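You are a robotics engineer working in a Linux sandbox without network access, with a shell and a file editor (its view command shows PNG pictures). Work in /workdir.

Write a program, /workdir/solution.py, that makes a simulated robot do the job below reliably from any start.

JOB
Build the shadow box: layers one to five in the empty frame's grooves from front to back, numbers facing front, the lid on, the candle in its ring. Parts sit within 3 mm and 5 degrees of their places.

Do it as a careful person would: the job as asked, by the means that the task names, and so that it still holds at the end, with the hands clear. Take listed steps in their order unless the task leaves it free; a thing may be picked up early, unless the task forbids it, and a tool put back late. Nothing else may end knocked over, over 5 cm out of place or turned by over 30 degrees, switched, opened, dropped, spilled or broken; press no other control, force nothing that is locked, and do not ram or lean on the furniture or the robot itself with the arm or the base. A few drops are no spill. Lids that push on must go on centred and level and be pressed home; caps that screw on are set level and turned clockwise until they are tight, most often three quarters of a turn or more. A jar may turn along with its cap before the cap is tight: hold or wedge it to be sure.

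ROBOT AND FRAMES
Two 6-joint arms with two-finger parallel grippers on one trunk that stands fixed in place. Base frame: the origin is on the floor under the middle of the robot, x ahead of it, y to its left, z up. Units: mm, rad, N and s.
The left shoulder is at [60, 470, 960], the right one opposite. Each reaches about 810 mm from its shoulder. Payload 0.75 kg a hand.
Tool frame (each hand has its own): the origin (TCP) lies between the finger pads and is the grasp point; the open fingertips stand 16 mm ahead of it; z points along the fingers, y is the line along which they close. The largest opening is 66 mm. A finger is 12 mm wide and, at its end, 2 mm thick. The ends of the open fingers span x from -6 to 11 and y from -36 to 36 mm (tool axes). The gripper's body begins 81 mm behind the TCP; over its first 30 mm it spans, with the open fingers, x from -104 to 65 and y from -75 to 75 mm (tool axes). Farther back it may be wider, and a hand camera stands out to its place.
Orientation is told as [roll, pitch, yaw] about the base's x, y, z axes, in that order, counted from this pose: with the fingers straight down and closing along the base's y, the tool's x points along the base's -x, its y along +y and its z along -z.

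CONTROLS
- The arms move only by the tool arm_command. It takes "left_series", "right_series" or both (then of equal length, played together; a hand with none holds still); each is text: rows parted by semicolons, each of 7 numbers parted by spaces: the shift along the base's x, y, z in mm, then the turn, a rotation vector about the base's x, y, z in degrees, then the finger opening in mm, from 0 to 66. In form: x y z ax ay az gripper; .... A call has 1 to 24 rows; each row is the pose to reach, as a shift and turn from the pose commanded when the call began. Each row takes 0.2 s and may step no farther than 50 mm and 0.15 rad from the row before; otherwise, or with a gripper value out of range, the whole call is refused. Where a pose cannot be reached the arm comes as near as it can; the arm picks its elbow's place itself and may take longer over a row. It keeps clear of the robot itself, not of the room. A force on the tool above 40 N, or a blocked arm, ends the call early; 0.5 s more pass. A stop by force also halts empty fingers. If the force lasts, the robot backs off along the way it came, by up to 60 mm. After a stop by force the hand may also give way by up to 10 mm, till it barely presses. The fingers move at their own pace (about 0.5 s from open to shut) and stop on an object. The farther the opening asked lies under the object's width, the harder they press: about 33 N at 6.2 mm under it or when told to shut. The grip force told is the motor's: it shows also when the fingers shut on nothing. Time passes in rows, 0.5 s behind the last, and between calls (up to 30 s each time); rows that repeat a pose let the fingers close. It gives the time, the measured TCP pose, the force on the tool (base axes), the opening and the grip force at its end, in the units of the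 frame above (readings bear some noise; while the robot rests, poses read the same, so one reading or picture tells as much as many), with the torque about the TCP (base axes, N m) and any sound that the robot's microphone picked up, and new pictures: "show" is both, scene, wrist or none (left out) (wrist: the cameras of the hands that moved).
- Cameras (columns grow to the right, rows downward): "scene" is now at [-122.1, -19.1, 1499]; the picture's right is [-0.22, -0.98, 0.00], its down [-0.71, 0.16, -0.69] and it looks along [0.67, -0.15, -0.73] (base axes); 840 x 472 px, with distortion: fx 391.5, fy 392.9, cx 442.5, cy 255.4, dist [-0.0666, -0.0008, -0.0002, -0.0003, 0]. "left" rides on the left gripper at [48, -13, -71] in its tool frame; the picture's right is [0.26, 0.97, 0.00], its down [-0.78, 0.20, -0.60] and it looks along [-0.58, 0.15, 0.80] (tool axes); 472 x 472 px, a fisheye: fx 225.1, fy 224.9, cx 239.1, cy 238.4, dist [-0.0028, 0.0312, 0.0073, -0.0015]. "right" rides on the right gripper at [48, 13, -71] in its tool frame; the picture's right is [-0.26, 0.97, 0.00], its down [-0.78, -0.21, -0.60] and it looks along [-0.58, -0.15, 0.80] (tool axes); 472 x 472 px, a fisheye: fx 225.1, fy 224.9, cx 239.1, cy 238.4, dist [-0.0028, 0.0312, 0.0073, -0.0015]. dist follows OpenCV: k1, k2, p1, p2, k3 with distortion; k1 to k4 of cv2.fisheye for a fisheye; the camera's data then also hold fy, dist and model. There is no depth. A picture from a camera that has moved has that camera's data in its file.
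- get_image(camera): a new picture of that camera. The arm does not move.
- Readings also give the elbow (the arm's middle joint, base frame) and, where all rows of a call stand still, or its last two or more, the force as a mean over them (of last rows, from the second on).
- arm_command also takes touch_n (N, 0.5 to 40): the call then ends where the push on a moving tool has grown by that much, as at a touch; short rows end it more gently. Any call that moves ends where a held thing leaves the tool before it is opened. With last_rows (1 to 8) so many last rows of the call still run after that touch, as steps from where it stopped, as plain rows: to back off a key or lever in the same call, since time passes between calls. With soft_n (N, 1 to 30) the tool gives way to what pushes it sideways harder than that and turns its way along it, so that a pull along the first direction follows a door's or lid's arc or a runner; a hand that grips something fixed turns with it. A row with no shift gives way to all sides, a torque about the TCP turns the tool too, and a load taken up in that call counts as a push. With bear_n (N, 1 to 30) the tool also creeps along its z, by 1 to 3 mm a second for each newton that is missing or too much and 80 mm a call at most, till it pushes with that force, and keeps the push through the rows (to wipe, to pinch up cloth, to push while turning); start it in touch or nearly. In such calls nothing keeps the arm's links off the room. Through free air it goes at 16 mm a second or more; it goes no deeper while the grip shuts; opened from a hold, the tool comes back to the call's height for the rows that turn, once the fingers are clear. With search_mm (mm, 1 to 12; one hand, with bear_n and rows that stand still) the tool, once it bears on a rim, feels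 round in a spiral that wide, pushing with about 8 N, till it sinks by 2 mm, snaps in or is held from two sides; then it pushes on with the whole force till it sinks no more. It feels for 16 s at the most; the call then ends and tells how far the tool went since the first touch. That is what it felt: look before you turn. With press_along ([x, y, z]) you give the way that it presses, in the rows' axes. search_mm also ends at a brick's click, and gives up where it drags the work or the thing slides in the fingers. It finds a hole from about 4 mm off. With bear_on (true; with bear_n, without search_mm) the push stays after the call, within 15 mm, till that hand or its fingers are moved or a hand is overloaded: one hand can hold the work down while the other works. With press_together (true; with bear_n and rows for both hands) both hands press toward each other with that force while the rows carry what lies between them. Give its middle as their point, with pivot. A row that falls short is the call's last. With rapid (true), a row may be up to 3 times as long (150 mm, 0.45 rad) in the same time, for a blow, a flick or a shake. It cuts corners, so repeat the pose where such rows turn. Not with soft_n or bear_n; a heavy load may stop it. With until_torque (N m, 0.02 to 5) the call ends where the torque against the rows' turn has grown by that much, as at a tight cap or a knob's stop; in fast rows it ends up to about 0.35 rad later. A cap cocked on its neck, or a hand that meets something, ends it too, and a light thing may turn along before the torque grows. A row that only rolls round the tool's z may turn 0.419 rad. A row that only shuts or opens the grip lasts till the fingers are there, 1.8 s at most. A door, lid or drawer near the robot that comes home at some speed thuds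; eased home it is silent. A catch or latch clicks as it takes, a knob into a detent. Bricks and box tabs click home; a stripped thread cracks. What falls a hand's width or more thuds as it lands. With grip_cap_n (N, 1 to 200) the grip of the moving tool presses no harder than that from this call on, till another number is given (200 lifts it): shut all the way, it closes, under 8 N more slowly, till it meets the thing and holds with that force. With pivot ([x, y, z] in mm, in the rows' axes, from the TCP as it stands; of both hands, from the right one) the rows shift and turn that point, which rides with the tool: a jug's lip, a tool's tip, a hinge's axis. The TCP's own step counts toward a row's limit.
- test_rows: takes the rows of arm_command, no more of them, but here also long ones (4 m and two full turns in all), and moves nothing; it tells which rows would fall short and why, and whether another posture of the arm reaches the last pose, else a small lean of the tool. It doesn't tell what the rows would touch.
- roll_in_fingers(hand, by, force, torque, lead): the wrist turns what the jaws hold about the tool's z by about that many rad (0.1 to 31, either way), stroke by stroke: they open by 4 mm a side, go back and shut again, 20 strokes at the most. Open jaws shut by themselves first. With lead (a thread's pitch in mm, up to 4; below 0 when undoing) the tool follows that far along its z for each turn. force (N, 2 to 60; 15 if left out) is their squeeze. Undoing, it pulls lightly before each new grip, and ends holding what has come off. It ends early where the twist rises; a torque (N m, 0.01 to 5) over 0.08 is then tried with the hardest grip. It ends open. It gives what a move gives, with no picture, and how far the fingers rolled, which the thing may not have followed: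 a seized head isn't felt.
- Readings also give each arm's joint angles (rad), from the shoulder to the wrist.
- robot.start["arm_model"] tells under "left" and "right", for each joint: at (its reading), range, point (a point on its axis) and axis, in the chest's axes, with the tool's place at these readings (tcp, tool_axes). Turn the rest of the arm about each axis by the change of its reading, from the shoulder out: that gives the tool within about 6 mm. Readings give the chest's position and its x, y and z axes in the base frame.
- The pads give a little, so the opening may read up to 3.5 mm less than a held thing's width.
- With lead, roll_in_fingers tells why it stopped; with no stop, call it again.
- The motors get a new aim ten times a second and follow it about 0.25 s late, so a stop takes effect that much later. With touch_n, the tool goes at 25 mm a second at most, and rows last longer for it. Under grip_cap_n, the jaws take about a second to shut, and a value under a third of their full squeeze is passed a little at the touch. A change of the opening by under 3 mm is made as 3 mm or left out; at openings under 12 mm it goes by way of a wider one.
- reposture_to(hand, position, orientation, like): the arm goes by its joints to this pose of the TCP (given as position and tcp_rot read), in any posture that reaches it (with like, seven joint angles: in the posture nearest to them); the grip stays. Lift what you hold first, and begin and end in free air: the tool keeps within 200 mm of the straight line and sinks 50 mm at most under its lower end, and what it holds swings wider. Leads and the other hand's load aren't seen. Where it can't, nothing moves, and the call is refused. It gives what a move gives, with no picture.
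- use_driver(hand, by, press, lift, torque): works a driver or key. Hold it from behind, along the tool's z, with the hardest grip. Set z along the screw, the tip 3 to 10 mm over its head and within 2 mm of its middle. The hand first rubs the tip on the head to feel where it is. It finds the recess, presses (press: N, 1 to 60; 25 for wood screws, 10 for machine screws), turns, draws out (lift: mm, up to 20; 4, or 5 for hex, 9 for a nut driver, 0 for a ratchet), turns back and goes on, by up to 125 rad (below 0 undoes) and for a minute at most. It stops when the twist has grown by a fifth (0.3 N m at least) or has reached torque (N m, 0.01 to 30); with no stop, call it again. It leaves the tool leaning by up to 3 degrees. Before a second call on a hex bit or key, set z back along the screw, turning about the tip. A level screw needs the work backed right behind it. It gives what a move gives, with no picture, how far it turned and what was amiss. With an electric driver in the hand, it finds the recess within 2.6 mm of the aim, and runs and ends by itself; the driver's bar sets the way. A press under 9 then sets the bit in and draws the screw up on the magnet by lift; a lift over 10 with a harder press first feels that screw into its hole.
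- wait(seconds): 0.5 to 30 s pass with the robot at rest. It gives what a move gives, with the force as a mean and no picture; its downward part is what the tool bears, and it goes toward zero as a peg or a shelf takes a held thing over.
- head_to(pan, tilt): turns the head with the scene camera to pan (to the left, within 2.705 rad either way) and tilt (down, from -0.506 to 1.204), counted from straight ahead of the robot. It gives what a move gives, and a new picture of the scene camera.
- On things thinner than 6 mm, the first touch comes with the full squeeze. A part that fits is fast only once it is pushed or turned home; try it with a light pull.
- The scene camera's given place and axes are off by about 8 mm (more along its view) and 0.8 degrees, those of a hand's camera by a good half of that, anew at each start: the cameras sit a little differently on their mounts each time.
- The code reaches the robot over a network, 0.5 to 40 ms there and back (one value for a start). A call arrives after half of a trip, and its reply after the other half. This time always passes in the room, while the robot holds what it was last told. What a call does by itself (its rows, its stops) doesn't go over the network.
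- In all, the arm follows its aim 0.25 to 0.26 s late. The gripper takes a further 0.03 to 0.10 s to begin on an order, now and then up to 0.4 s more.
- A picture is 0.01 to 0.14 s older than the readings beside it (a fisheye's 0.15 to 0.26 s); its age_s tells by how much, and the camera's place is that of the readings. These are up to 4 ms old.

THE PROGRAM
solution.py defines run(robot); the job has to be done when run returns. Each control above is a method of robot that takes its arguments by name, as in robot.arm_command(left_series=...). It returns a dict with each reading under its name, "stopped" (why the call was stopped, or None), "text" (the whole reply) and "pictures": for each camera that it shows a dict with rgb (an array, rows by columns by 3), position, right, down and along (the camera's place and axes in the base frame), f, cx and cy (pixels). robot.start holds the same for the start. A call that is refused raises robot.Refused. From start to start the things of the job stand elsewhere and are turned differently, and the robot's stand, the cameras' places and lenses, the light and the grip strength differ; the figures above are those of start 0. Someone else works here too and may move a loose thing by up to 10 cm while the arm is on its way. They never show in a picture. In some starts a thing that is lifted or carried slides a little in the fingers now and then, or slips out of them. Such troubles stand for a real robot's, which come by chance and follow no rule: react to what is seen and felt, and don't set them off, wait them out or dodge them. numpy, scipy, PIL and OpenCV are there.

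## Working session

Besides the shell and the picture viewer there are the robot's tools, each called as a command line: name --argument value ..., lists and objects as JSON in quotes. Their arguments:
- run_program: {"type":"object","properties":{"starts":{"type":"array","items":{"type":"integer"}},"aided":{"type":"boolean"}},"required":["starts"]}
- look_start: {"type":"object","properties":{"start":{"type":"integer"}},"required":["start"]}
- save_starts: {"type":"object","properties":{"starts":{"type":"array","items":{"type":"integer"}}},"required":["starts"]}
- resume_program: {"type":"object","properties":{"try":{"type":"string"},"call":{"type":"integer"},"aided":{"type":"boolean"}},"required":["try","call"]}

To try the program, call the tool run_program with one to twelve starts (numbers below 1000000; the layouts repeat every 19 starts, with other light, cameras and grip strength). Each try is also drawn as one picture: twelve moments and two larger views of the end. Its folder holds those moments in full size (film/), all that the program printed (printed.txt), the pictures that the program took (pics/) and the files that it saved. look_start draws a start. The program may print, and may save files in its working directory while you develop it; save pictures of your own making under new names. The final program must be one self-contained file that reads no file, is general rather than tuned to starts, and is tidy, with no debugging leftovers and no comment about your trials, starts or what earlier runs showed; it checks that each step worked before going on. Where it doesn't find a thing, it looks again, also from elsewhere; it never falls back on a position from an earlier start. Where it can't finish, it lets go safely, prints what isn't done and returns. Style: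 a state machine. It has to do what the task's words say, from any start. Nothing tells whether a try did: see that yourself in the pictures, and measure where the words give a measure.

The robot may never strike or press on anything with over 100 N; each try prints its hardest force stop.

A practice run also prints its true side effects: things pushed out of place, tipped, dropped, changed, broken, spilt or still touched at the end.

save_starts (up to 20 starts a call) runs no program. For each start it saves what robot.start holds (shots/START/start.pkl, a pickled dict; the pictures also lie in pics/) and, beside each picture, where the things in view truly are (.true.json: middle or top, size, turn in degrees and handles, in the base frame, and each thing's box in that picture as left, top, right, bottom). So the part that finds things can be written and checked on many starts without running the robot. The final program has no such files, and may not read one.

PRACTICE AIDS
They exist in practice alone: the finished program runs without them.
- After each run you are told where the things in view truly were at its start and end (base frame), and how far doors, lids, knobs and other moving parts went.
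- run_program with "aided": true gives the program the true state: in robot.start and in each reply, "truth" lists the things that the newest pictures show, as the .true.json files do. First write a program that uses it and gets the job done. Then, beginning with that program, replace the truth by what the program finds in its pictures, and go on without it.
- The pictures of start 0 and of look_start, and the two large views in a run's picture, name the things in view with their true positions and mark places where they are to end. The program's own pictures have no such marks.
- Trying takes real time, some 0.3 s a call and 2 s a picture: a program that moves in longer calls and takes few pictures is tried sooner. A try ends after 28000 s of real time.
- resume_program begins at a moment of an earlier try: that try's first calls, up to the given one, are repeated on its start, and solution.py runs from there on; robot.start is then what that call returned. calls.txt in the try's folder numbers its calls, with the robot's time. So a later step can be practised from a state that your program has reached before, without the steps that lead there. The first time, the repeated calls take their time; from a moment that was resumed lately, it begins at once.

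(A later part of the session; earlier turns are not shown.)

run_program --starts '[200,201,202,203,204,205,206,207,208,209,210,211]'

```text
start 200: the program ran to its end; ended at 837 s after 322 calls; force stops 0; side effects: none; picture: runs/025_start200/film.png
truly, at the start (base frame, mm): empty shadow frame middle [341.0, -56.0, 802.0], turned -89.0 degrees; green scene layer middle [349.0, 129.0, 813.0], turned -89.0 degrees; red scene layer middle [409.0, 129.0, 813.0], turned -89.0 degrees; teal scene layer middle [289.0, 128.0, 813.0], turned -89.0 degrees; purple scene layer middle [379.0, 129.0, 813.0], turned -89.0 degrees; blue scene layer middle [314.0, 128.0, 813.0], turned -89.0 degrees; shadow frame lid middle [311.0, -234.0, 775.0], turned -89.0 degrees; battery candle middle [411.0, -216.0, 793.0], turned -179.0 degrees; slotted layer holder middle [346.0, 129.0, 760.0], turned -89.0 degrees; teal project mat middle [349.0, -96.0, 744.0], turned -89.0 degrees; glued sample scene middle [393.0, -408.0, 825.0], turned -89.0 degrees; card scrap middle [530.0, 150.0, 741.0], turned -170.0 degrees; rubber stamp middle [540.0, -290.0, 753.0], turned -84.0 degrees
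truly, at the end (base frame, mm): empty shadow frame middle [341.0, -56.0, 802.0], turned -89.0 degrees; green scene layer middle [298.0, -56.0, 817.0], turned -89.0 degrees; red scene layer middle [308.0, -57.0, 817.0], turned -89.0 degrees; teal scene layer middle [317.0, -56.0, 817.0], turned -89.0 degrees; shadow frame lid middle [317.0, -57.0, 874.0], turned 91.0 degrees; battery candle middle [375.0, -56.0, 805.0], turned -152.0 degrees; glued sample scene middle [393.0, -408.0, 825.0], turned -89.0 degrees; card blank middle [560.0, 470.0, 741.0], turned -88.0 degrees; envelope middle [560.0, -440.0, 741.0], turned -88.0 degrees; card blank middle [560.0, 310.0, 741.0], turned -91.0 degrees; card scrap middle [570.0, 640.0, 741.0], turned -80.0 degrees; powdered card middle [570.0, -620.0, 741.0], turned -92.0 degrees
truly, parts that move: stamp platform lid turns from 0 (shut) to 168 (open) degrees: -0.8 at the start, -0.8 to -0.8 on the way, -0.8 at the end
END 323 calls

start 201: the program ran to its end; ended at 876 s after 326 calls; force stops 0; side effects: none; picture: runs/025_start201/film.png
truly, at the start (base frame, mm): empty shadow frame middle [294.0, -28.0, 802.0], turned -91.0 degrees; green scene layer middle [307.0, 157.0, 813.0], turned -91.0 degrees; red scene layer middle [367.0, 157.0, 813.0], turned -91.0 degrees; teal scene layer middle [246.0, 158.0, 813.0], turned -91.0 degrees; purple scene layer middle [337.0, 157.0, 813.0], turned -91.0 degrees; blue scene layer middle [271.0, 157.0, 813.0], turned -91.0 degrees; shadow frame lid middle [260.0, -205.0, 775.0], turned -91.0 degrees; battery candle middle [360.0, -188.0, 793.0], turned 179.0 degrees; teal project mat middle [302.0, -68.0, 744.0], turned -91.0 degrees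; glued sample scene middle [339.0, -380.0, 825.0], turned -91.0 degrees; rubber stamp middle [490.0, -240.0, 753.0], turned -84.0 degrees; slotted layer holder middle [304.0, 157.0, 760.0], turned -91.0 degrees; rubber stamp middle [550.0, -170.0, 753.0], turned -90.0 degrees; card blank middle [520.0, 0.0, 741.0], turned -86.0 degrees; card scrap middle [480.0, 200.0, 741.0], turned -170.0 degrees; envelope middle [510.0, -390.0, 741.0], turned -88.0 degrees
truly, at the end (base frame, mm): empty shadow frame middle [294.0, -28.0, 802.0], turned -91.0 degrees; green scene layer middle [250.0, -27.0, 817.0], turned -91.0 degrees; red scene layer middle [261.0, -27.0, 817.0], turned -91.0 degrees; teal scene layer middle [270.0, -28.0, 817.0], turned -91.0 degrees; shadow frame lid middle [269.0, -27.0, 874.0], turned 89.0 degrees; battery candle middle [328.0, -29.0, 805.0], turned 53.0 degrees; glued sample scene middle [339.0, -380.0, 825.0], turned -91.0 degrees; card blank middle [510.0, 520.0, 741.0], turned -88.0 degrees; card blank middle [510.0, 360.0, 741.0], turned -91.0 degrees; powdered card middle [520.0, -570.0, 741.0], turned -92.0 degrees; envelope middle [510.0, -390.0, 741.0], turned -88.0 degrees; card scrap middle [520.0, 690.0, 741.0], turned -80.0 degrees; slotted layer holder middle [304.0, 157.0, 760.0], turned -90.0 degrees
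END 327 calls

start 202: the program ran to its end; ended at 927 s after 351 calls; force stops 0; side effects: none; picture: runs/025_start202/film.png
truly, at the start (base frame, mm): empty shadow frame middle [290.0, -35.0, 802.0], turned -89.0 degrees; green scene layer middle [298.0, 150.0, 813.0], turned -89.0 degrees; red scene layer middle [358.0, 151.0, 813.0], turned -89.0 degrees; teal scene layer middle [238.0, 149.0, 813.0], turned -89.0 degrees; purple scene layer middle [328.0, 150.0, 813.0], turned -89.0 degrees; blue scene layer middle [262.0, 149.0, 813.0], turned -89.0 degrees; shadow frame lid middle [260.0, -213.0, 775.0], turned -89.0 degrees; battery candle middle [360.0, -194.0, 793.0], turned -179.0 degrees; slotted layer holder middle [295.0, 150.0, 760.0], turned -89.0 degrees; teal project mat middle [298.0, -75.0, 744.0], turned -89.0 degrees; card scrap middle [480.0, 200.0, 741.0], turned -170.0 degrees; rubber stamp middle [490.0, -240.0, 753.0], turned -84.0 degrees; glued sample scene middle [344.0, -386.0, 825.0], turned -89.0 degrees; rubber stamp middle [550.0, -170.0, 753.0], turned -90.0 degrees; card blank middle [520.0, 0.0, 741.0], turned -86.0 degrees; ink cube middle [590.0, 220.0, 755.0], turned -100.0 degrees
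truly, at the end (base frame, mm): empty shadow frame middle [290.0, -35.0, 802.0], turned -89.0 degrees; green scene layer middle [246.0, -35.0, 817.0], turned -89.0 degrees; red scene layer middle [256.0, -36.0, 817.0], turned -89.0 degrees; teal scene layer middle [267.0, -36.0, 817.0], turned -89.0 degrees; shadow frame lid middle [266.0, -36.0, 874.0], turned 91.0 degrees; battery candle middle [324.0, -35.0, 805.0], turned -83.0 degrees; glued sample scene middle [344.0, -386.0, 825.0], turned -89.0 degrees; card blank middle [510.0, 520.0, 741.0], turned -88.0 degrees; card blank middle [510.0, 360.0, 741.0], turned -91.0 degrees; powdered card middle [520.0, -570.0, 741.0], turned -92.0 degrees; envelope middle [510.0, -390.0, 741.0], turned -88.0 degrees; card scrap middle [520.0, 690.0, 741.0], turned -80.0 degrees; slotted layer holder middle [295.0, 150.0, 760.0], turned -89.0 degrees
Trouble with the lid: the right arm stopped: stopped in row 6 (right hand): the held thing left the tool; the commanded pose is now the measured one
END 352 calls

start 203: the program ran to its end; ended at 922 s after 357 calls; force stops 0; side effects: none; picture: runs/025_start203/film.png
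truly, at the start (base frame, mm): empty shadow frame middle [385.0, -94.0, 802.0], turned -89.0 degrees; green scene layer middle [392.0, 91.0, 813.0], turned -89.0 degrees; red scene layer middle [452.0, 92.0, 813.0], turned -89.0 degrees; teal scene layer middle [332.0, 90.0, 813.0], turned -89.0 degrees; purple scene layer middle [422.0, 91.0, 813.0], turned -89.0 degrees; blue scene layer middle [357.0, 90.0, 813.0], turned -89.0 degrees; shadow frame lid middle [355.0, -272.0, 775.0], turned -89.0 degrees; battery candle middle [455.0, -253.0, 793.0], turned -179.0 degrees; slotted layer holder middle [389.0, 91.0, 760.0], turned -89.0 degrees; teal project mat middle [393.0, -134.0, 744.0], turned -89.0 degrees; glued sample scene middle [439.0, -445.0, 825.0], turned -89.0 degrees; rubber stamp middle [590.0, -290.0, 753.0], turned -84.0 degrees; card scrap middle [580.0, 150.0, 741.0], turned -170.0 degrees; rubber stamp middle [650.0, -220.0, 753.0], turned -90.0 degrees; card blank middle [620.0, -50.0, 741.0], turned -86.0 degrees; card blank middle [610.0, 310.0, 741.0], turned -91.0 degrees
truly, at the end (base frame, mm): empty shadow frame middle [385.0, -95.0, 802.0], turned -89.0 degrees; green scene layer middle [341.0, -96.0, 817.0], turned -89.0 degrees; red scene layer middle [351.0, -95.0, 817.0], turned -89.0 degrees; teal scene layer middle [361.0, -95.0, 817.0], turned -89.0 degrees; shadow frame lid middle [360.0, -96.0, 874.0], turned 91.0 degrees; battery candle middle [419.0, -95.0, 805.0], turned -159.0 degrees; glued sample scene middle [439.0, -445.0, 825.0], turned -89.0 degrees
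truly, parts that move: dies drawer slides from 0 (shut) to 304 (open) mm: 0 at the start, 0 to 0 on the way, 0 at the end
Trouble with the lid: the right arm stopped: stopped in row 7 (right hand): the held thing left the tool; the commanded pose is now the measured one
END 358 calls

start 204: the program ran to its end; ended at 874 s after 337 calls; force stops 0; side effects: none; picture: runs/025_start204/film.png
truly, at the start (base frame, mm): empty shadow frame middle [341.0, 6.0, 802.0], turned 148.0 degrees; green scene layer middle [353.0, 183.0, 813.0], turned -90.0 degrees; red scene layer middle [413.0, 184.0, 813.0], turned -90.0 degrees; teal scene layer middle [293.0, 183.0, 813.0], turned -90.0 degrees; purple scene layer middle [383.0, 184.0, 813.0], turned -90.0 degrees; blue scene layer middle [317.0, 183.0, 813.0], turned -90.0 degrees; shadow frame lid middle [312.0, -179.0, 775.0], turned -90.0 degrees; battery candle middle [412.0, -161.0, 793.0], turned -180.0 degrees; slotted layer holder middle [350.0, 183.0, 760.0], turned -90.0 degrees; teal project mat middle [351.0, -42.0, 744.0], turned -90.0 degrees; card scrap middle [530.0, 250.0, 741.0], turned -170.0 degrees; glued sample scene middle [394.0, -353.0, 825.0], turned -90.0 degrees; rubber stamp middle [540.0, -190.0, 753.0], turned -84.0 degrees; card blank middle [560.0, 410.0, 741.0], turned -91.0 degrees; ink cube middle [640.0, 270.0, 755.0], turned -100.0 degrees; card blank middle [570.0, 50.0, 741.0], turned -86.0 degrees
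truly, at the end (base frame, mm): empty shadow frame middle [341.0, 6.0, 802.0], turned 148.0 degrees; shadow frame lid middle [355.0, 27.0, 874.0], turned -32.0 degrees; battery candle middle [323.0, -23.0, 805.0], turned -61.0 degrees; glued sample scene middle [394.0, -353.0, 825.0], turned -90.0 degrees; card blank middle [560.0, 570.0, 741.0], turned -88.0 degrees; card blank middle [560.0, 410.0, 741.0], turned -91.0 degrees; powdered card middle [570.0, -520.0, 741.0], turned -92.0 degrees; slotted layer holder middle [349.0, 184.0, 760.0], turned -90.0 degrees; envelope middle [560.0, -340.0, 741.0], turned -88.0 degrees
END 338 calls

start 205: the program ran to its end; ended at 878 s after 341 calls; force stops 0; side effects: none; picture: runs/025_start205/film.png
truly, at the start (base frame, mm): empty shadow frame middle [316.0, -7.0, 802.0], turned 136.0 degrees; green scene layer middle [347.0, 162.0, 813.0], turned -90.0 degrees; red scene layer middle [407.0, 162.0, 813.0], turned -90.0 degrees; teal scene layer middle [287.0, 163.0, 813.0], turned -90.0 degrees; purple scene layer middle [377.0, 162.0, 813.0], turned -90.0 degrees; blue scene layer middle [312.0, 162.0, 813.0], turned -90.0 degrees; shadow frame lid middle [302.0, -200.0, 775.0], turned -90.0 degrees; battery candle middle [402.0, -183.0, 793.0], turned 180.0 degrees; slotted layer holder middle [344.0, 162.0, 760.0], turned -90.0 degrees; card scrap middle [530.0, 250.0, 741.0], turned -170.0 degrees; teal project mat middle [343.0, -63.0, 744.0], turned -90.0 degrees; card blank middle [570.0, 50.0, 741.0], turned -86.0 degrees; ink cube middle [640.0, 270.0, 755.0], turned -100.0 degrees; card blank middle [560.0, 410.0, 741.0], turned -91.0 degrees; glued sample scene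 middle [382.0, -375.0, 825.0], turned -90.0 degrees; rubber stamp middle [540.0, -190.0, 753.0], turned -84.0 degrees
truly, at the end (base frame, mm): empty shadow frame middle [314.0, -6.0, 802.0], turned 136.0 degrees; shadow frame lid middle [331.0, 12.0, 874.0], turned 136.0 degrees; battery candle middle [290.0, -31.0, 805.0], turned -44.0 degrees; glued sample scene middle [382.0, -375.0, 825.0], turned -90.0 degrees; card blank middle [560.0, 570.0, 741.0], turned -88.0 degrees; card blank middle [560.0, 410.0, 741.0], turned -91.0 degrees; powdered card middle [570.0, -520.0, 741.0], turned -92.0 degrees
END 342 calls

start 206: the program ran to its end; ended at 917 s after 342 calls; force stops 0; side effects: none; picture: runs/025_start206/film.png
truly, at the start (base frame, mm): empty shadow frame middle [341.0, 30.0, 802.0], turned -90.0 degrees; green scene layer middle [351.0, 215.0, 813.0], turned -90.0 degrees; red scene layer middle [411.0, 215.0, 813.0], turned -90.0 degrees; teal scene layer middle [291.0, 215.0, 813.0], turned -90.0 degrees; purple scene layer middle [381.0, 215.0, 813.0], turned -90.0 degrees; blue scene layer middle [315.0, 215.0, 813.0], turned -90.0 degrees; shadow frame lid middle [308.0, -147.0, 775.0], turned -90.0 degrees; battery candle middle [408.0, -130.0, 793.0], turned 180.0 degrees; teal project mat middle [348.0, -10.0, 744.0], turned -90.0 degrees; slotted layer holder middle [348.0, 215.0, 760.0], turned -90.0 degrees; card blank middle [560.0, 410.0, 741.0], turned -91.0 degrees; card scrap middle [530.0, 250.0, 741.0], turned -170.0 degrees; ink cube middle [640.0, 270.0, 755.0], turned -100.0 degrees; glued sample scene middle [388.0, -322.0, 825.0], turned -90.0 degrees; card blank middle [560.0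, 570.0, 741.0], turned -88.0 degrees; rubber stamp middle [540.0, -190.0, 753.0], turned -84.0 degrees
truly, at the end (base frame, mm): empty shadow frame middle [340.0, 30.0, 802.0], turned -90.0 degrees; green scene layer middle [297.0, 31.0, 817.0], turned -90.0 degrees; red scene layer middle [307.0, 30.0, 817.0], turned -90.0 degrees; teal scene layer middle [317.0, 30.0, 817.0], turned -90.0 degrees; shadow frame lid middle [317.0, 30.0, 874.0], turned 90.0 degrees; battery candle middle [374.0, 30.0, 805.0], turned -118.0 degrees; glued sample scene middle [388.0, -322.0, 825.0], turned -90.0 degrees; slotted layer holder middle [348.0, 215.0, 760.0], turned -90.0 degrees; powdered card middle [570.0, -520.0, 741.0], turned -92.0 degrees; card blank middle [560.0, 410.0, 741.0], turned -91.0 degrees; card blank middle [560.0, 570.0, 741.0], turned -88.0 degrees; envelope middle [560.0, -340.0, 741.0], turned -88.0 degrees
END 343 calls

start 207: the program ran to its end; ended at 945 s after 349 calls; force stops 0; side effects: none; picture: runs/025_start207/film.png
truly, at the start (base frame, mm): empty shadow frame middle [296.0, -17.0, 802.0], turned 94.0 degrees; green scene layer middle [352.0, 179.0, 813.0], turned -91.0 degrees; red scene layer middle [412.0, 177.0, 813.0], turned -91.0 degrees; teal scene layer middle [292.0, 180.0, 813.0], turned -91.0 degrees; purple scene layer middle [382.0, 178.0, 813.0], turned -91.0 degrees; blue scene layer middle [317.0, 179.0, 813.0], turned -91.0 degrees; shadow frame lid middle [302.0, -183.0, 775.0], turned -91.0 degrees; battery candle middle [403.0, -167.0, 793.0], turned 179.0 degrees; slotted layer holder middle [349.0, 179.0, 760.0], turned -91.0 degrees; teal project mat middle [345.0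, -46.0, 744.0], turned -91.0 degrees; glued sample scene middle [380.0, -359.0, 825.0], turned -91.0 degrees; card scrap middle [530.0, 200.0, 741.0], turned -170.0 degrees; rubber stamp middle [540.0, -240.0, 753.0], turned -84.0 degrees
truly, at the end (base frame, mm): empty shadow frame middle [297.0, -17.0, 802.0], turned 94.0 degrees; shadow frame lid middle [322.0, -15.0, 874.0], turned -86.0 degrees; battery candle middle [262.0, -20.0, 805.0], turned 83.0 degrees; glued sample scene middle [380.0, -359.0, 825.0], turned -91.0 degrees; card blank middle [560.0, 520.0, 741.0], turned -88.0 degrees; card blank middle [560.0, 360.0, 741.0], turned -91.0 degrees; envelope middle [560.0, -390.0, 741.0], turned -88.0 degrees; slotted layer holder middle [349.0, 179.0, 760.0], turned -91.0 degrees; powdered card middle [570.0, -570.0, 741.0], turned -92.0 degrees; card scrap middle [570.0, 690.0, 741.0], turned -80.0 degrees
END 350 calls

start 208: the program ran to its end; ended at 960 s after 369 calls; force stops 0; side effects: none; picture: runs/025_start208/film.png
truly, at the start (base frame, mm): empty shadow frame middle [289.0, -102.0, 802.0], turned -171.0 degrees; green scene layer middle [303.0, 101.0, 813.0], turned -91.0 degrees; red scene layer middle [363.0, 100.0, 813.0], turned -91.0 degrees; teal scene layer middle [242.0, 101.0, 813.0], turned -91.0 degrees; purple scene layer middle [333.0, 100.0, 813.0], turned -91.0 degrees; blue scene layer middle [267.0, 101.0, 813.0], turned -91.0 degrees; shadow frame lid middle [255.0, -261.0, 775.0], turned -91.0 degrees; battery candle middle [371.0, -232.0, 793.0], turned 152.0 degrees; slotted layer holder middle [300.0, 101.0, 760.0], turned -91.0 degrees; card scrap middle [480.0, 150.0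, 741.0], turned -170.0 degrees; teal project mat middle [297.0, -124.0, 744.0], turned -91.0 degrees; rubber stamp middle [490.0, -290.0, 753.0], turned -84.0 degrees; glued sample scene middle [334.0, -437.0, 825.0], turned -91.0 degrees; rubber stamp middle [550.0, -220.0, 753.0], turned -90.0 degrees; ink cube middle [590.0, 170.0, 755.0], turned -100.0 degrees; card blank middle [520.0, -50.0, 741.0], turned -86.0 degrees
truly, at the end (base frame, mm): empty shadow frame middle [289.0, -102.0, 802.0], turned -171.0 degrees; green scene layer middle [283.0, -59.0, 817.0], turned -171.0 degrees; shadow frame lid middle [286.0, -77.0, 874.0], turned -171.0 degrees; battery candle middle [294.0, -136.0, 805.0], turned 115.0 degrees; glued sample scene middle [334.0, -437.0, 825.0], turned -91.0 degrees; card blank middle [510.0, 470.0, 741.0], turned -88.0 degrees; envelope middle [510.0, -440.0, 741.0], turned -88.0 degrees; rubber stamp middle [490.0, -290.0, 753.0], turned -84.0 degrees; card scrap middle [520.0, 640.0, 741.0], turned -80.0 degrees; powdered card middle [520.0, -620.0, 741.0], turned -92.0 degrees; card blank middle [510.0, 310.0, 741.0], turned -91.0 degrees
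truly, parts that move: stamp platform lid turns from 0 (shut) to 168 (open) degrees: -0.8 at the start, -0.8 to -0.8 on the way, -0.8 at the end
Trouble with layer 2: no grip reaches both places
Trouble with the lid: the right arm stopped: stopped in row 7 (right hand): the held thing left the tool; the commanded pose is now the measured one
END 370 calls

start 209: the program ran to its end; ended at 852 s after 330 calls; force stops 0; side effects: none; picture: runs/025_start209/film.png
truly, at the start (base frame, mm): empty shadow frame middle [440.0, -121.0, 802.0], turned -64.0 degrees; green scene layer middle [451.0, 65.0, 813.0], turned -90.0 degrees; red scene layer middle [511.0, 65.0, 813.0], turned -90.0 degrees; teal scene layer middle [391.0, 65.0, 813.0], turned -90.0 degrees; purple scene layer middle [481.0, 65.0, 813.0], turned -90.0 degrees; blue scene layer middle [415.0, 65.0, 813.0], turned -90.0 degrees; shadow frame lid middle [408.0, -297.0, 775.0], turned -90.0 degrees; battery candle middle [522.0, -295.0, 793.0], turned -176.0 degrees; slotted layer holder middle [448.0, 65.0, 760.0], turned -90.0 degrees; teal project mat middle [448.0, -160.0, 744.0], turned -90.0 degrees; glued sample scene middle [488.0, -472.0, 825.0], turned -90.0 degrees; card scrap middle [630.0, 100.0, 741.0], turned -170.0 degrees
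truly, at the end (base frame, mm): empty shadow frame middle [440.0, -121.0, 802.0], turned -64.0 degrees; green scene layer middle [401.0, -140.0, 817.0], turned -64.0 degrees; red scene layer middle [409.0, -135.0, 817.0], turned -64.0 degrees; teal scene layer middle [419.0, -132.0, 817.0], turned -64.0 degrees; purple scene layer middle [427.0, -127.0, 817.0], turned -64.0 degrees; shadow frame lid middle [418.0, -133.0, 874.0], turned -64.0 degrees; battery candle middle [471.0, -107.0, 805.0], turned 103.0 degrees; glued sample scene middle [488.0, -472.0, 825.0], turned -90.0 degrees
END 331 calls

start 210: the program ran to its end; ended at 840 s after 327 calls; force stops 0; side effects: none; picture: runs/025_start210/film.png
truly, at the start (base frame, mm): empty shadow frame middle [290.0, -68.0, 802.0], turned -90.0 degrees; green scene layer middle [300.0, 117.0, 813.0], turned -90.0 degrees; red scene layer middle [360.0, 118.0, 813.0], turned -90.0 degrees; teal scene layer middle [240.0, 117.0, 813.0], turned -90.0 degrees; purple scene layer middle [330.0, 118.0, 813.0], turned -90.0 degrees; blue scene layer middle [264.0, 117.0, 813.0], turned -90.0 degrees; shadow frame lid middle [259.0, -245.0, 775.0], turned -90.0 degrees; battery candle middle [345.0, -247.0, 793.0], turned -52.0 degrees; glued sample scene middle [340.0, -419.0, 825.0], turned -90.0 degrees; rubber stamp middle [490.0, -290.0, 753.0], turned -84.0 degrees; slotted layer holder middle [297.0, 117.0, 760.0], turned -90.0 degrees; rubber stamp middle [550.0, -220.0, 753.0], turned -90.0 degrees; envelope middle [510.0, -440.0, 741.0], turned -88.0 degrees; teal project mat middle [298.0, -108.0, 744.0], turned -90.0 degrees; card scrap middle [480.0, 150.0, 741.0], turned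 -170.0 degrees; open ink pad middle [670.0, -270.0, 747.0], turned -90.0 degrees
truly, at the end (base frame, mm): empty shadow frame middle [290.0, -68.0, 802.0], turned -90.0 degrees; green scene layer middle [246.0, -69.0, 817.0], turned -90.0 degrees; red scene layer middle [257.0, -69.0, 817.0], turned -90.0 degrees; teal scene layer middle [267.0, -68.0, 817.0], turned -90.0 degrees; shadow frame lid middle [266.0, -68.0, 874.0], turned -89.0 degrees; battery candle middle [324.0, -68.0, 805.0], turned -36.0 degrees; glued sample scene middle [340.0, -419.0, 825.0], turned -90.0 degrees; card blank middle [510.0, 470.0, 741.0], turned -88.0 degrees; envelope middle [510.0, -440.0, 741.0], turned -88.0 degrees; powdered card middle [520.0, -620.0, 741.0], turned -92.0 degrees; card scrap middle [520.0, 640.0, 741.0], turned -80.0 degrees; rubber stamp middle [490.0, -290.0, 753.0], turned -84.0 degrees; card blank middle [510.0, 310.0, 741.0], turned -91.0 degrees
truly, parts that move: stamp platform lid turns from 0 (shut) to 168 (open) degrees: -0.8 at the start, -0.8 to -0.8 on the way, -0.8 at the end
END 328 calls

start 211: the program ran to its end; ended at 767 s after 319 calls; force stops 0; side effects: none; picture: runs/025_start211/film.png
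truly, at the start (base frame, mm): empty shadow frame middle [296.0, 96.0, 802.0], turned -173.0 degrees; green scene layer middle [301.0, 243.0, 813.0], turned -91.0 degrees; red scene layer middle [361.0, 242.0, 813.0], turned -91.0 degrees; teal scene layer middle [241.0, 244.0, 813.0], turned -91.0 degrees; purple scene layer middle [331.0, 243.0, 813.0], turned -91.0 degrees; blue scene layer middle [266.0, 243.0, 813.0], turned -91.0 degrees; shadow frame lid middle [255.0, -119.0, 775.0], turned -91.0 degrees; battery candle middle [342.0, -112.0, 793.0], turned -163.0 degrees; slotted layer holder middle [298.0, 243.0, 760.0], turned -91.0 degrees; teal project mat middle [296.0, 18.0, 744.0], turned -91.0 degrees; card scrap middle [480.0, 300.0, 741.0], turned -170.0 degrees; glued sample scene middle [333.0, -294.0, 825.0], turned -91.0 degrees; card blank middle [510.0, 460.0, 741.0], turned -91.0 degrees; rubber stamp middle [490.0, -140.0, 753.0], turned -84.0 degrees; ink cube middle [590.0, 320.0, 755.0], turned -100.0 degrees; rubber stamp middle [550.0, -70.0, 753.0], turned -90.0 degrees
truly, at the end (base frame, mm): empty shadow frame middle [296.0, 96.0, 802.0], turned -173.0 degrees; shadow frame lid middle [294.0, 120.0, 874.0], turned 6.0 degrees; battery candle middle [300.0, 62.0, 805.0], turned -2.0 degrees; glued sample scene middle [333.0, -294.0, 825.0], turned -91.0 degrees; slotted layer holder middle [298.0, 243.0, 760.0], turned -91.0 degrees; card blank middle [510.0, 460.0, 741.0], turned -91.0 degrees; card blank middle [510.0, 620.0, 741.0], turned -88.0 degrees; card scrap middle [480.0, 300.0, 741.0], turned -170.0 degrees; powdered card middle [520.0, -470.0, 741.0], turned -92.0 degrees; card base middle [520.0, -640.0,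 741.0], turned -87.0 degrees
END 320 calls
```

```bash
cd /workdir; cd dev && python sumup.py 025 | cut -c1-330; for s in 202 203 208; do echo == $s; grep -n -B8 -A12 "Trouble with the lid" ../runs/025_start$s/log.txt | cut -c1-150; done
```

```text
200 323 calls moved:  minq 80 Fz 11.4 | slide 5[213][1.6, -0.2, 6.2, 0.4, -15.4]
201 327 calls moved:  minq 71 Fz 10.2 | slide 2[79][-1.5, -0.0, 2.7, -0.0, 3.5] ; slide 4[169][-2.0, -0.2, 1.8, 0.2, 2.8]
202 352 calls moved:  minq 82 Fz 8.5 | retry 4 to 119.1 [  2.5  -1.1 119.1] Fz -3.7 align ; the lid: the right arm stopped: stopped in row 6 (right h
203 358 calls moved:  minq 74 Fz 7.5 | the lid: the right arm stopped: stopped in row 7 (right h ; slide lid[302][-1.2, 0.4, 4.1, 0.3, -0.1]
204 338 calls moved:  minq 70 Fz 11.3 | slide lid[272][2.5, 0.1, 4.1, -0.1, 0.0] ; retry candle to 37.6 [-0.   2.  37.6] Fz -4.2 align
205 342 calls moved:  minq 0 Fz 9.1 | retry candle to 39.0 [-0.5  1.4 39. ] Fz -3.9 align
206 343 calls moved:  minq 50 Fz 11.4 | slide 3[120][0.8, 0.0, 5.1, 0.1, 0.3] ; slide lid[265][1.4, -0.0, 4.6, -2.0, -4.5]
207 350 calls moved:  minq 64 Fz 10.2 | 
208 370 calls moved:  minq 0 Fz 10.9 | layer 2: no grip reaches both places ; the lid: the right arm stopped: stopped in row 7 (right h ; retry candle to 40.3 [ 0.3  2.  40.3] Fz -3.6 align
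209 331 calls moved:  minq 78 Fz 11.0 | 
210 328 calls moved:  minq 74 Fz 7.9 | slide 1[31][-0.4, 0.0, 1.5, 0.1, 6.8] ; slide 1[39][-0.7, 0.1, 3.2, -0.0, 11.3] ; slide 2[84][0.4, -0.1, 0.1, 0.2, -4.6] ; slide lid[268][0.1, 0.1, 3.7, 0.3, 0.4] ; slide lid[274][-0.8, 0.1, 8.0, 0.3, 0.6]
211 320 calls moved:  minq 75 Fz 9.9 | 
== 202
200-      settle x2 right [-0.4  0.2 -0.9] Fz 2.6
201-   reg mat 0.89 sample 0.64 frame 0.76 lid 0.98 candle 0.95 cam [-0.3  0.1 -0.  -0.3 -1.2 -0.2]
202-   [258] tool-grip [-0.5  0.  25. ] [-0.2 -0.4 -0. ]
203-      settle x1 right [ 0.7 -1.3 -0.2] Fz 1.7
204-   reg mat 0.96 lid 0.93 candle 0.47 cam [ 0.  -0.   0.  -0.  -0.1  0.3]
205-   [260] tool-grip [ 0.8 -1.4 -0.5] [ 0.2  0.3 -0.1]
206-   grip right 0.0 -> 18.7
207-[261 121s] lift lid
208:Trouble with the lid: the right arm stopped: stopped in row 6 (right hand): the held thing left the tool; the commanded pose is now the measured o
209-[262 121s] back_off lid
210-   grip right 29.0 -> 28.9
211-   grip right 66.0 -> 66.0
212-[266 121s] begin lid
213-[266 121s] survey lid
214-   reg mat 0.99 sample 0.95 frame 0.90 candle 0.96 holder 0.99 cam [-0.1 -0.1  0.1  0.5 -2.9 -5. ]
215-   find lid True [ 263.8 -205.2  775.5] 93
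216-[267 123s] choose lid
217-   plan right tilt -0 release 0
218-[267 123s] reach lid
219-   reg mat 0.89 sample 0.85 candle 0.95 lid 0.99 cam [ 0.  -0.  -0.  -0.2  0.1 -0.8]
220-   [269] tool-grip [-0.9 -4.  75.7] [0.5 0.2 0.2]
== 203
197-      settle x2 right [0.5 0.3 0.3] Fz 2.2
198-   reg mat 0.94 sample 0.94 frame 0.84 lid 0.98 cam [ 0.  -0.1  0.  -0.5  0.5  0.4]
199-   [259] tool-grip [ 1.4  0.7 26.2] [0.1 0.  0.4]
200-      settle x1 right [ 0.3 -0.3 -0.1] Fz 2.7
201-   reg mat 0.81 frame 0.72 lid 0.98 cam [ 0.  -0.1 -0.  -0.5  0.2 -0.2]
202-   [261] tool-grip [ 1.1 -0.6  0.1] [ 0.1  0.  -0.1]
203-   grip right 0.0 -> 18.9
204-[262 107s] lift lid
205:Trouble with the lid: the right arm stopped: stopped in row 7 (right hand): the held thing left the tool; the commanded pose is now the measured o
206-[263 107s] back_off lid
207-   grip right 29.0 -> 29.1
208-   grip right 66.0 -> 65.9
209-[267 107s] begin lid
210-[267 107s] survey lid
211-   reg mat 0.99 sample 0.93 frame 0.87 candle 0.97 holder 0.88 cam [  0.   -0.3   0.5   0.8  -2.1 -15.6]
212-   find lid True [ 362.  -286.2  775.5] -89
213-[268 109s] choose lid
214-   plan right tilt -0 release 0
215-[268 109s] reach lid
216-   reg mat 0.99 sample 0.87 frame 0.91 candle 0.98 lid 0.99 cam [-0.1  0.2  0.   0.3 -0.7 -0.3]
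217-   [271] tool-grip [-4.4 -4.9 71.7] [-1.3  0.1  0.8]
== 208
202-      settle x1 right [0.3 1.7 0. ] Fz 1.9
203-   reg mat 0.98 sample 0.79 lid 0.94 candle 0.98 cam [ 0.1 -0.1  0.1  0.9 -0.2 -0.1]
204-   [270] tool-grip [-0.5  2.2 25.9] [ 0.2 -0.1  0.1]
205-      settle x1 right [-1.2  0.3  0.3] Fz 2.5
206-   reg mat 1.00 lid 0.95 candle 0.87 cam [-0.1  0.   0.  -0.3 -0.5  0.1]
207-   [272] tool-grip [-1.3 -0.1  0.1] [ 0.1  0.1 -0.4]
208-   grip right 0.0 -> 18.8
209-[273 113s] lift lid
210:Trouble with the lid: the right arm stopped: stopped in row 7 (right hand): the held thing left the tool; the commanded pose is now the measured o
211-[274 113s] back_off lid
212-   grip right 29.0 -> 29.1
213-   grip right 66.0 -> 66.1
214-[277 113s] begin lid
215-[277 113s] survey lid
216-   reg mat 0.97 sample 0.96 frame 0.88 holder 0.99 cam [ 0.2 -0.3  0.5  2.3  2.1 -1.9]
217-   find lid True [ 249.  -272.2  775.5] 91
218-   find candle True [ 365.5 -245.9  793. ] 158
219-[278 117s] choose lid
220-   plan right tilt -10 release 0
221-[278 117s] reach lid
222-   reg mat 0.98 sample 0.91 frame 0.97 candle 1.00 lid 0.97 cam [-0.2  0.2  0.1  0.2  0.1  0. ]
```

```bash
cd /workdir && grep -n -B12 -A12 "no grip" runs/025_start208/log.txt | cut -c1-170; grep -h "plan" runs/025_start208/log.txt
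```

```text
38-   [46] watch q [91, 94, 88] n [220, 62, 174] feet [ 0.8  0.5 57. ] rot [ 0.6 -0.3 -0.2] hold [ 0.9 -0.  -2.2] [ 0.   0.3 -0. ]
39-   inserted to 6.8 [-0.5 -0.1  6.8] Fz 2.5 release
40-[52 34s] release 1
41-   grip right 12.0 -> 12.3
42-[54 34s] check 1
43-   reg mat 0.76 frame 0.87 lid 0.95 holder 0.87 cam [ 0.1 -0.1 -0.2  0.2  0.5  0.3]
44-   sits True ev 39 q 0.88 n 45 [ 0.2  0.5 -0.2]
45-   grip right 66.0 -> 66.1
46-[60 36s] survey 2
47-   reg mat 0.96 sample 0.96 frame 0.84 lid 1.00 holder 0.76 cam [ 0.2 -0.3  0.4  5.3  1.5 -1.2]
48-   find candle True [ 366.5 -247.5  793. ] 140
49-[61 39s] choose 2
50:Trouble with layer 2: no grip reaches both places
51-[61 39s] back_off 2
52-[61 39s] begin 2
53-[61 39s] survey 2
54-   reg mat 0.96 sample 0.96 frame 0.84 lid 1.00 holder 0.78 cam [ 0.2 -0.3  0.4  5.   1.4 -1.6]
55-   find candle True [ 366.5 -247.4  793. ] 49
56-[62 42s] choose 2
57-   plan right tilt -40 release 5
58-[62 42s] reach 2
59-   reg mat 0.87 frame 0.53 holder 0.87 cam [-0.  -0.6 -0.2  0.6 -0.2  2.8]
60-   [65] tool-grip [-3.4 -1.7 65.3] [ 0.5 -1.5  0.2]
61-[65 44s] grasp 2
62-      settle x2 right [-0.2 -0.   1.2] Fz 1.5
   plan right tilt -35 release 9
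   plan right tilt -40 release 5
   plan right tilt -25 release 5
   plan right tilt -30 release 5
   plan right tilt -20 release 5
   plan right tilt -10 release 0
   plan right tilt -10 release 0
   plan right tilt 15 release 3
```

```bash
cd /workdir && for s in 204 205 208; do echo == $s; awk '/choose candle/{f=1} f' runs/025_start$s/log.txt | grep -E "plan|watch q|inserted|sits" | cut -c1-175; done; echo == 202;  awk '/choose 4/{f=1} /choose 5/{f=0} f' runs/025_start202/log.txt | grep -E "plan|watch q|inserted|sits" | cut -c1-175
```

```text
== 204
   plan right tilt 15 release 3
   [302] watch q [96, 77, 100, 82] n [189, 150, 22, 134] feet [ 0.  28.4 70.9] rot [ 2.1  1.6 -0.3] hold [ 0.5 -0.1 -1.7] [ 0.  -0.1  0.3]
   [306] watch q [97, 75, 100, 88] n [165, 246, 24, 133] feet [ 0.1  0.4 34.8] rot [ 0.  -0.5  0.2] hold [ 0.5 -0.1 -1.7] [ 0.  -0.   0.3]
   [311] watch q [95, 94, 100, 94] n [146, 258, 22, 123] feet [ 0.4  0.8 14.6] rot [-0.2 -0.4 -0.3] hold [ 0.9  0.  -1.9] [-0.  -0.2  0.4]
   [314] watch q [94, 91, 98, 93] n [130, 227, 14, 106] feet [0.4 0.5 9.1] rot [ 0.2 -0.3 -0.3] hold [ 0.8  0.  -2. ] [ 0.  -0.   0.4]
   inserted to 37.6 [-0.   2.  37.6] Fz -4.2 align
   [319] watch q [97, 86, 100, 89] n [175, 245, 24, 133] feet [-0.3  0.3 34. ] rot [-0.1  0.4  0.2] hold [ 0.4 -0.1 -1.8] [-0.   0.4  0.5]
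   [323] watch q [96, 94, 100, 92] n [146, 261, 23, 122] feet [ 0.   0.6 14.7] rot [-0.2 -0.2 -0.1] hold [ 0.6 -0.1 -1.8] [-0.   0.3  0.6]
   [327] watch q [94, 94, 100, 90] n [127, 174, 7, 97] feet [0.  0.9 1.3] rot [-0.3  0.5 -0. ] hold [ 0.9  0.1 -2.1] [0.  0.3 0.5]
   inserted to 1.3 [0.  0.9 1.3] Fz 5.7 release
   sits True ev 75 q 0.94 n 80 [-0.3 -0.3  0.4]
== 205
   plan right tilt 15 release 3
   [309] watch q [93, 100, 96, 78] n [179, 174, 25, 141] feet [-1.4 27.1 71. ] rot [ 1.1  2.5 -0.4] hold [ 0.6 -0.1 -0.8] [ 0.5  0.3 -0.7]
   [313] watch q [94, 97, 100, 79] n [152, 257, 25, 142] feet [-0.2  1.2 33.9] rot [ 0.2 -0.   0.5] hold [ 0.6 -0.1 -0.8] [ 0.3  0.2 -1.3]
   [316] watch q [94, 93, 100, 87] n [132, 288, 19, 130] feet [-0.4 -0.7 15.1] rot [ 0.3 -0.3  0.4] hold [ 0.8  0.  -1. ] [ 0.3  0.1 -1.8]
   [319] watch q [93, 95, 90, 87] n [119, 284, 10, 132] feet [-0.  -0.4  9.4] rot [ 0.3 -0.4  0.7] hold [ 0.8  0.1 -1. ] [ 0.2  0.5 -2.2]
   inserted to 39.0 [-0.5  1.4 39. ] Fz -3.9 align
   [324] watch q [93, 97, 96, 85] n [171, 266, 26, 138] feet [ 0.4 -0.4 33.8] rot [-0.1 -0.   0.1] hold [ 0.7 -0.1 -0.9] [-0.1  0.3 -2.5]
   [327] watch q [94, 94, 100, 86] n [133, 290, 21, 131] feet [-0.5 -0.3 15. ] rot [-0.  -0.2  0.3] hold [ 0.8 -0.  -1. ] [-0.1  0.3 -2.9]
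   [331] watch q [93, 91, 0, 90] n [117, 218, 0, 103] feet [0.6 2.7 1.3] rot [0.4 1.6 0.8] hold [ 0.7  0.1 -1.2] [-0.4  1.8 -3.1]
   inserted to 1.3 [0.6 2.7 1.3] Fz 6.4 release
   sits True ev 75 q 0.87 n 85 [-0.2 -0.1  0.2]
== 208
   plan right tilt 15 release 3
   [337] watch q [82, 97, 98, 83] n [112, 167, 50, 123] feet [-3.2 27.8 57.7] rot [-0.8  2.4 -0.8] hold [-0.8 -0.3 -0.1] [0.5 1.  1.1]
   [341] watch q [81, 97, 15, 84] n [112, 265, 13, 120] feet [-0.9 -0.9 35.4] rot [-0.2 -0.2 -0.4] hold [-0.5 -0.1 -0.5] [0.7 0.5 1.4]
   [344] watch q [82, 96, 0, 92] n [111, 272, 0, 110] feet [-0.2  0.6 15.4] rot [ 0.1 -0.3 -0.3] hold [-0.4 -0.  -0.4] [0.9 0.6 1.9]
   [347] watch q [82, 96, 0, 90] n [110, 254, 0, 99] feet [-0.3  1.1  8.2] rot [ 0.2 -0.  -0.8] hold [-0.   0.1 -0.8] [1.  1.2 2.4]
   inserted to 40.3 [ 0.3  2.  40.3] Fz -3.6 align
   [352] watch q [82, 97, 0, 87] n [110, 258, 0, 120] feet [ 1.1 -1.1 34.4] rot [-0.  -0.1 -0.1] hold [-0.4 -0.  -0.6] [0.9 0.5 2.4]
   [356] watch q [82, 96, 0, 92] n [111, 271, 0, 113] feet [-0.2  0.8 14.8] rot [-0.1 -0.2 -0.3] hold [-0.4  0.  -0.5] [1.1 0.6 2.7]
   [360] watch q [81, 88, 0, 90] n [108, 201, 0, 101] feet [1.  1.8 0.7] rot [ 0.1  1.2 -0.2] hold [ 0.1  0.2 -0.9] [1.  1.4 2.9]
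   inserted to 0.7 [1.  1.8 0.7] Fz 7.0 release
   sits True ev 52 q 0.89 n 58 [-0.3 -0.3 -0.3]
== 202
   plan left tilt -20 release 13
   [156] watch q [81, 93, 96] n [260, 132, 246] feet [  0.2   5.9 147.8] rot [ 1.1 -0.4  0.2] hold [ 1.1 -0.2 -1.7] [ 0.1 -0.4  0. ]
   [159] watch q [79, 97, 97] n [261, 139, 288] feet [  2.    1.4 121.6] rot [ 0.5 -0.3  0.2] hold [ 0.7 -0.2 -1.5] [ 0.2 -0.3  0.1]
   [163] watch q [76, 94, 85] n [218, 169, 170] feet [ 0.2  0.2 99.5] rot [0.  0.2 0. ] hold [ 1.1 -0.2 -2. ] [ 0.1 -0.5  0.1]
   [166] watch q [78, 96, 87] n [198, 155, 157] feet [ 5.5  0.5 90.4] rot [ 0.1 -4.2  0.2] hold [-0.2 -0.1 -0.1] [ 0.1  2.4 -0. ]
   inserted to 119.1 [  2.5  -1.1 119.1] Fz -3.7 align
   [171] watch q [78, 95, 95] n [261, 149, 298] feet [  2.   -0.  121.5] rot [0.2 0.1 0.2] hold [-1.2 -0.2 -0. ] [0.2 3.  0. ]
   [176] watch q [74, 99, 85] n [218, 165, 182] feet [  0.2  -0.2 100.2] rot [0.1 0.  0. ] hold [-1.4 -0.2 -0.5] [0.1 3.  0. ]
   [183] watch q [78, 99, 98] n [198, 214, 107] feet [ 0.2 -0.6 55.9] rot [-0.2 -0.4 -0.2] hold [-2.2 -0.1  0.1] [0.  3.3 0. ]
   inserted to 14.4 [-0.1  0.7 14.4] Fz 1.7 release
   sits True ev 23 q 0.92 n 25 [ 0.2 -0.3  0.3]
```

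```bash
cd /workdir/dev && cat lib.py | head -60; cat t41.py; cat t11.py | head -30
```

```text
import glob,pickle,os,json
_here=os.path.dirname(os.path.abspath(__file__))
for _f in sorted(glob.glob(_here+'/../src/*.py')): exec(compile(open(_f).read(),_f,'exec'))
from scipy.optimize import least_squares
R0=np.diag([-1.,1,-1])
def readpose(r,h): return pose(r[h+'_position'],Rotation.from_euler('xyz',r[h+'_tcp_rot']).as_matrix()@R0)
def pics(run,cam):
    out=[];last={}
    for tag,r in pickle.load(open(_here+'/../runs/'+run+'/log.pkl','rb')):
        last={**last,**r}
        if cam in (r.get('pictures') or {}): out.append((tag,r['pictures'][cam],last))
    return out
def start(s): return pickle.load(open(f'{_here}/../shots/{s}/start.pkl','rb'))
def truth(s):
    th={}
    for c in ['scene','left','right']:
        for t in json.load(open(f'{_here}/../shots/{s}/pics/000_{c}.true.json'))['things']: th[t['name']]=t
    return th
def overlay(view,scene,bodies,s=3,gamma=.8,im=None,reach=1.5):
    if im is None: im=cv2.resize((255*(np.clip(view.rgb,0,255)/255)**gamma).astype(np.uint8)[...,::-1],None,fx=s,fy=s,interpolation=cv2.INTER_CUBIC)
    o=Outline(view,scene,bodies)
    if len(o.points)==0: return im
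    off,w=o.measure(reach)
    for a,ww,e in zip(o.pixels,w,off):
        cv2.circle(im,tuple(np.round(((a+.5)*s-.5)*16).astype(int)),int(5*s),(255,255,255) if ww<.1 else (0,255,0) if abs(e)<.5 else (0,0,255),-1,cv2.LINE_AA,4)
    return im
def ortho(view,M,o,ux,uy,w,h,s,gamma=1):
    a,b=np.meshgrid((np.arange(int(w*s))+.5)/s,(np.arange(int(h*s))+.5)/s)
    P=np.array(o,float)+a[...,None]*np.array(ux,float)+b[...,None]*np.array(uy,float)
    return (255*(np.clip(view.sample(view.project(apply(M,P))),0,255)/255)**gamma).astype(np.uint8)[...,::-1].copy()
def rule(im,s,x0,y0,st=10):
    h,w=im.shape[:2]
    for x in np.arange(np.ceil(x0/st)*st,x0+w/s,st):
        u=int((x-x0)*s); cv2.line(im,(u,0),(u,8),(0,255,255)); cv2.line(im,(u,h-8),(u,h),(0,255,255)); cv2.putText(im,'%d'%x,(u+2,20),0,.4,(0,255,255))
    for y in np.arange(np.floor(y0/st)*st,y0-h/s,-st):
        v=int((y0-y)*s); cv2.line(im,(0,v),(8,v),(0,255,255));cv2.line(im,(w-8,v),(w,v),(0,255,255)); cv2.putText(im,'%d'%y,(10,v+4),0,.4,(0,255,255))
    return im
def sheet(ims,cols,name='a'):
    H=max(i.shape[0] for i in ims);W=max(i.shape[1] for i in ims)
    ims=[cv2.copyMakeBorder(np.ascontiguousarray(i),0,H-i.shape[0],0,W-i.shape[1],0) for i in ims]
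    while len(ims)%cols: ims.append(ims[0]*0)
    cv2.imwrite(f'{_here}/../v/{name}.png',np.vstack([np.hstack(ims[i:i+cols]) for i in range(0,len(ims),cols)]))
def bundle(views,mk,par,free,groups=None,iters=(3,2,1.5,1.5),spread=(.05,.05,.05,8,8,8),pw=.1):
    """mk(par,i)->(scene,bodies). Each sample is tied to its edge by a linear model in the parameters (matched by nearest edge)."""
    par=dict(par); groups=groups or list(range(len(views))); G=max(groups)+1; nf=len(free); spread=np.array(spread)
    tot=np.zeros((G,6))
    def E(bs): return np.concatenate([apply(b.pose,b.shape.edges[:,:2]) for b in bs])
    for R in iters:
        A=np.zeros((nf+6*G,nf+6*G)); rows=[]
        for i,v in enumerate(views):
            sc,bs=mk(par,i); o=Outline(v,sc,bs)
            if len(o.points)<5: continue
            off,w=o.measure(v,R); E0=E(bs); V0=E0.reshape(-1,3); J=np.zeros((len(off),nf+6*G))
            from scipy.spatial import cKDTree
            for k,n in enumerate(free):
                q=dict(par); q[n]+=.01; E1=E(mk(q,i)[1]); E1=np.concatenate([E1,E1[:,::-1]])
                d,j=cKDTree(E1.reshape(-1,6)).query(E0.reshape(-1,6)); E1=np.where((d<.1)[:,None,None],E1[j],E0)
                P=E1[o.edge,0]+(E1[o.edge,1]-E1[o.edge,0])*o.share[:,None]
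                J[:,k]=((v.project(P)-o.pixels)*o.normals).sum(1)/.01
            keep=v.pose.copy()
from lib import *
import sys
np.set_printoptions(suppress=True,precision=2,linewidth=200)
R=rec(sys.argv[1]); h=sys.argv[2]
for i in range(int(sys.argv[3]),int(sys.argv[4])+1):
    n,k,r=R[i]
    if n!='arm_command': print(i,n); continue
    rows=k.get(h+'_series','').split(';')
    print(i,len(rows),rows[-1],'|',r[h+'_position'],r[h+'_contact_force'],r.get(h+'_joint angles'),r['stopped'])
    t=r['text']; print('    ',[l for l in t.splitlines() if not any(l.startswith(p) for p in ('left_','right_','time','chest','head'))][:4])
from lib import *
def truebodies(s):
    t=truth(s)
    def P(n,y=0): return pose([*t[n]['centre'][:2],749],[0,0,t[n]['yaw']*DEG])@pose([0,y,0])
    B=dict(frame=Body(FRAME,P('empty shadow frame',-57.5)),lid=Body(LID,P('shadow frame lid')),candle=Body(CANDLE,P('battery candle')),holder=Body(HOLDER,P('slotted layer holder')),sample=Body(SAMPLE,P('glued sample scene',-55.5)),mat=Body(MAT,P('teal project mat')))
    for j,k in enumerate((3,5,1,4,2)): B[k]=Body(LAYERS[k],B['holder'].pose@pose([0,(j-2)*30,8],[(3 if k==5 else -3)*DEG,0,0]))
    return B
if __name__=='__main__':
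  out={}
  for s in range(10):
    v=View(recpics('007_start%d'%s,'scene')[1]); B=truebodies(s); sc=list(B.values())
    f=Fit([v],sc,sc,v.pose,(.014,.014,.014,8,8,8)).search().refine(); q=f.quality; f.move_camera_instead()
    px=np.stack(np.meshgrid(np.arange(840),np.arange(150,400)),-1).reshape(-1,2)[::3]
    d,c,i=cast(sc,v.pose[:3,3],v.rays(px)); rgb=v.rgb[px[:,1],px[:,0]]; P=v.pose[:3,3]+v.rays(px)*np.minimum(d,9999)[:,None]
    line='%d q%.2f '%(s,q)
    for n,name in enumerate(B):
        m=i==n
        if isinstance(name,int):
            L=apply(inverse(B[name].pose),P); m&=(L[:,2]>82)&(L[:,2]<88)
        if name in('sample',):continue
        line+=' %s %s'%(name,','.join('%d'%x for x in np.median(rgb[m],0)))
    print(line,'table',np.percentile(v.rgb[100:330].reshape(-1,3),75,axis=0))
    if s in (1,2,8,9):
        u=130; col=cv2.GaussianBlur(v.rgb,(0,0),1)[:,600 if s==9 else 200].mean(1); r=250+np.argmin(np.diff(col)[250:400]); d=v.rays([600 if s==9 else 200,r+.5]); print('    edge',[(z,round(v.pose[0,3]+d[0]*(z-v.pose[2,3])/d[2])) for z in (760,800,833,860)])
  from t7 import calib
  mount=calib('005_start8','right'); B=truebodies(8); sc=list(B.values())
  ims=[]
  for tag,p,r in pics('005_start8','right')[:4]:
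    v=View(p); v.pose=readpose(r,'right')@mount; bs=[B['lid'],B['frame'],B['candle']]; f=Fit([v],sc,bs,v.pose,(.035,.035,.035,5,5,5)).search().refine(); f.move_camera_instead()
    im=bgr(v)
```

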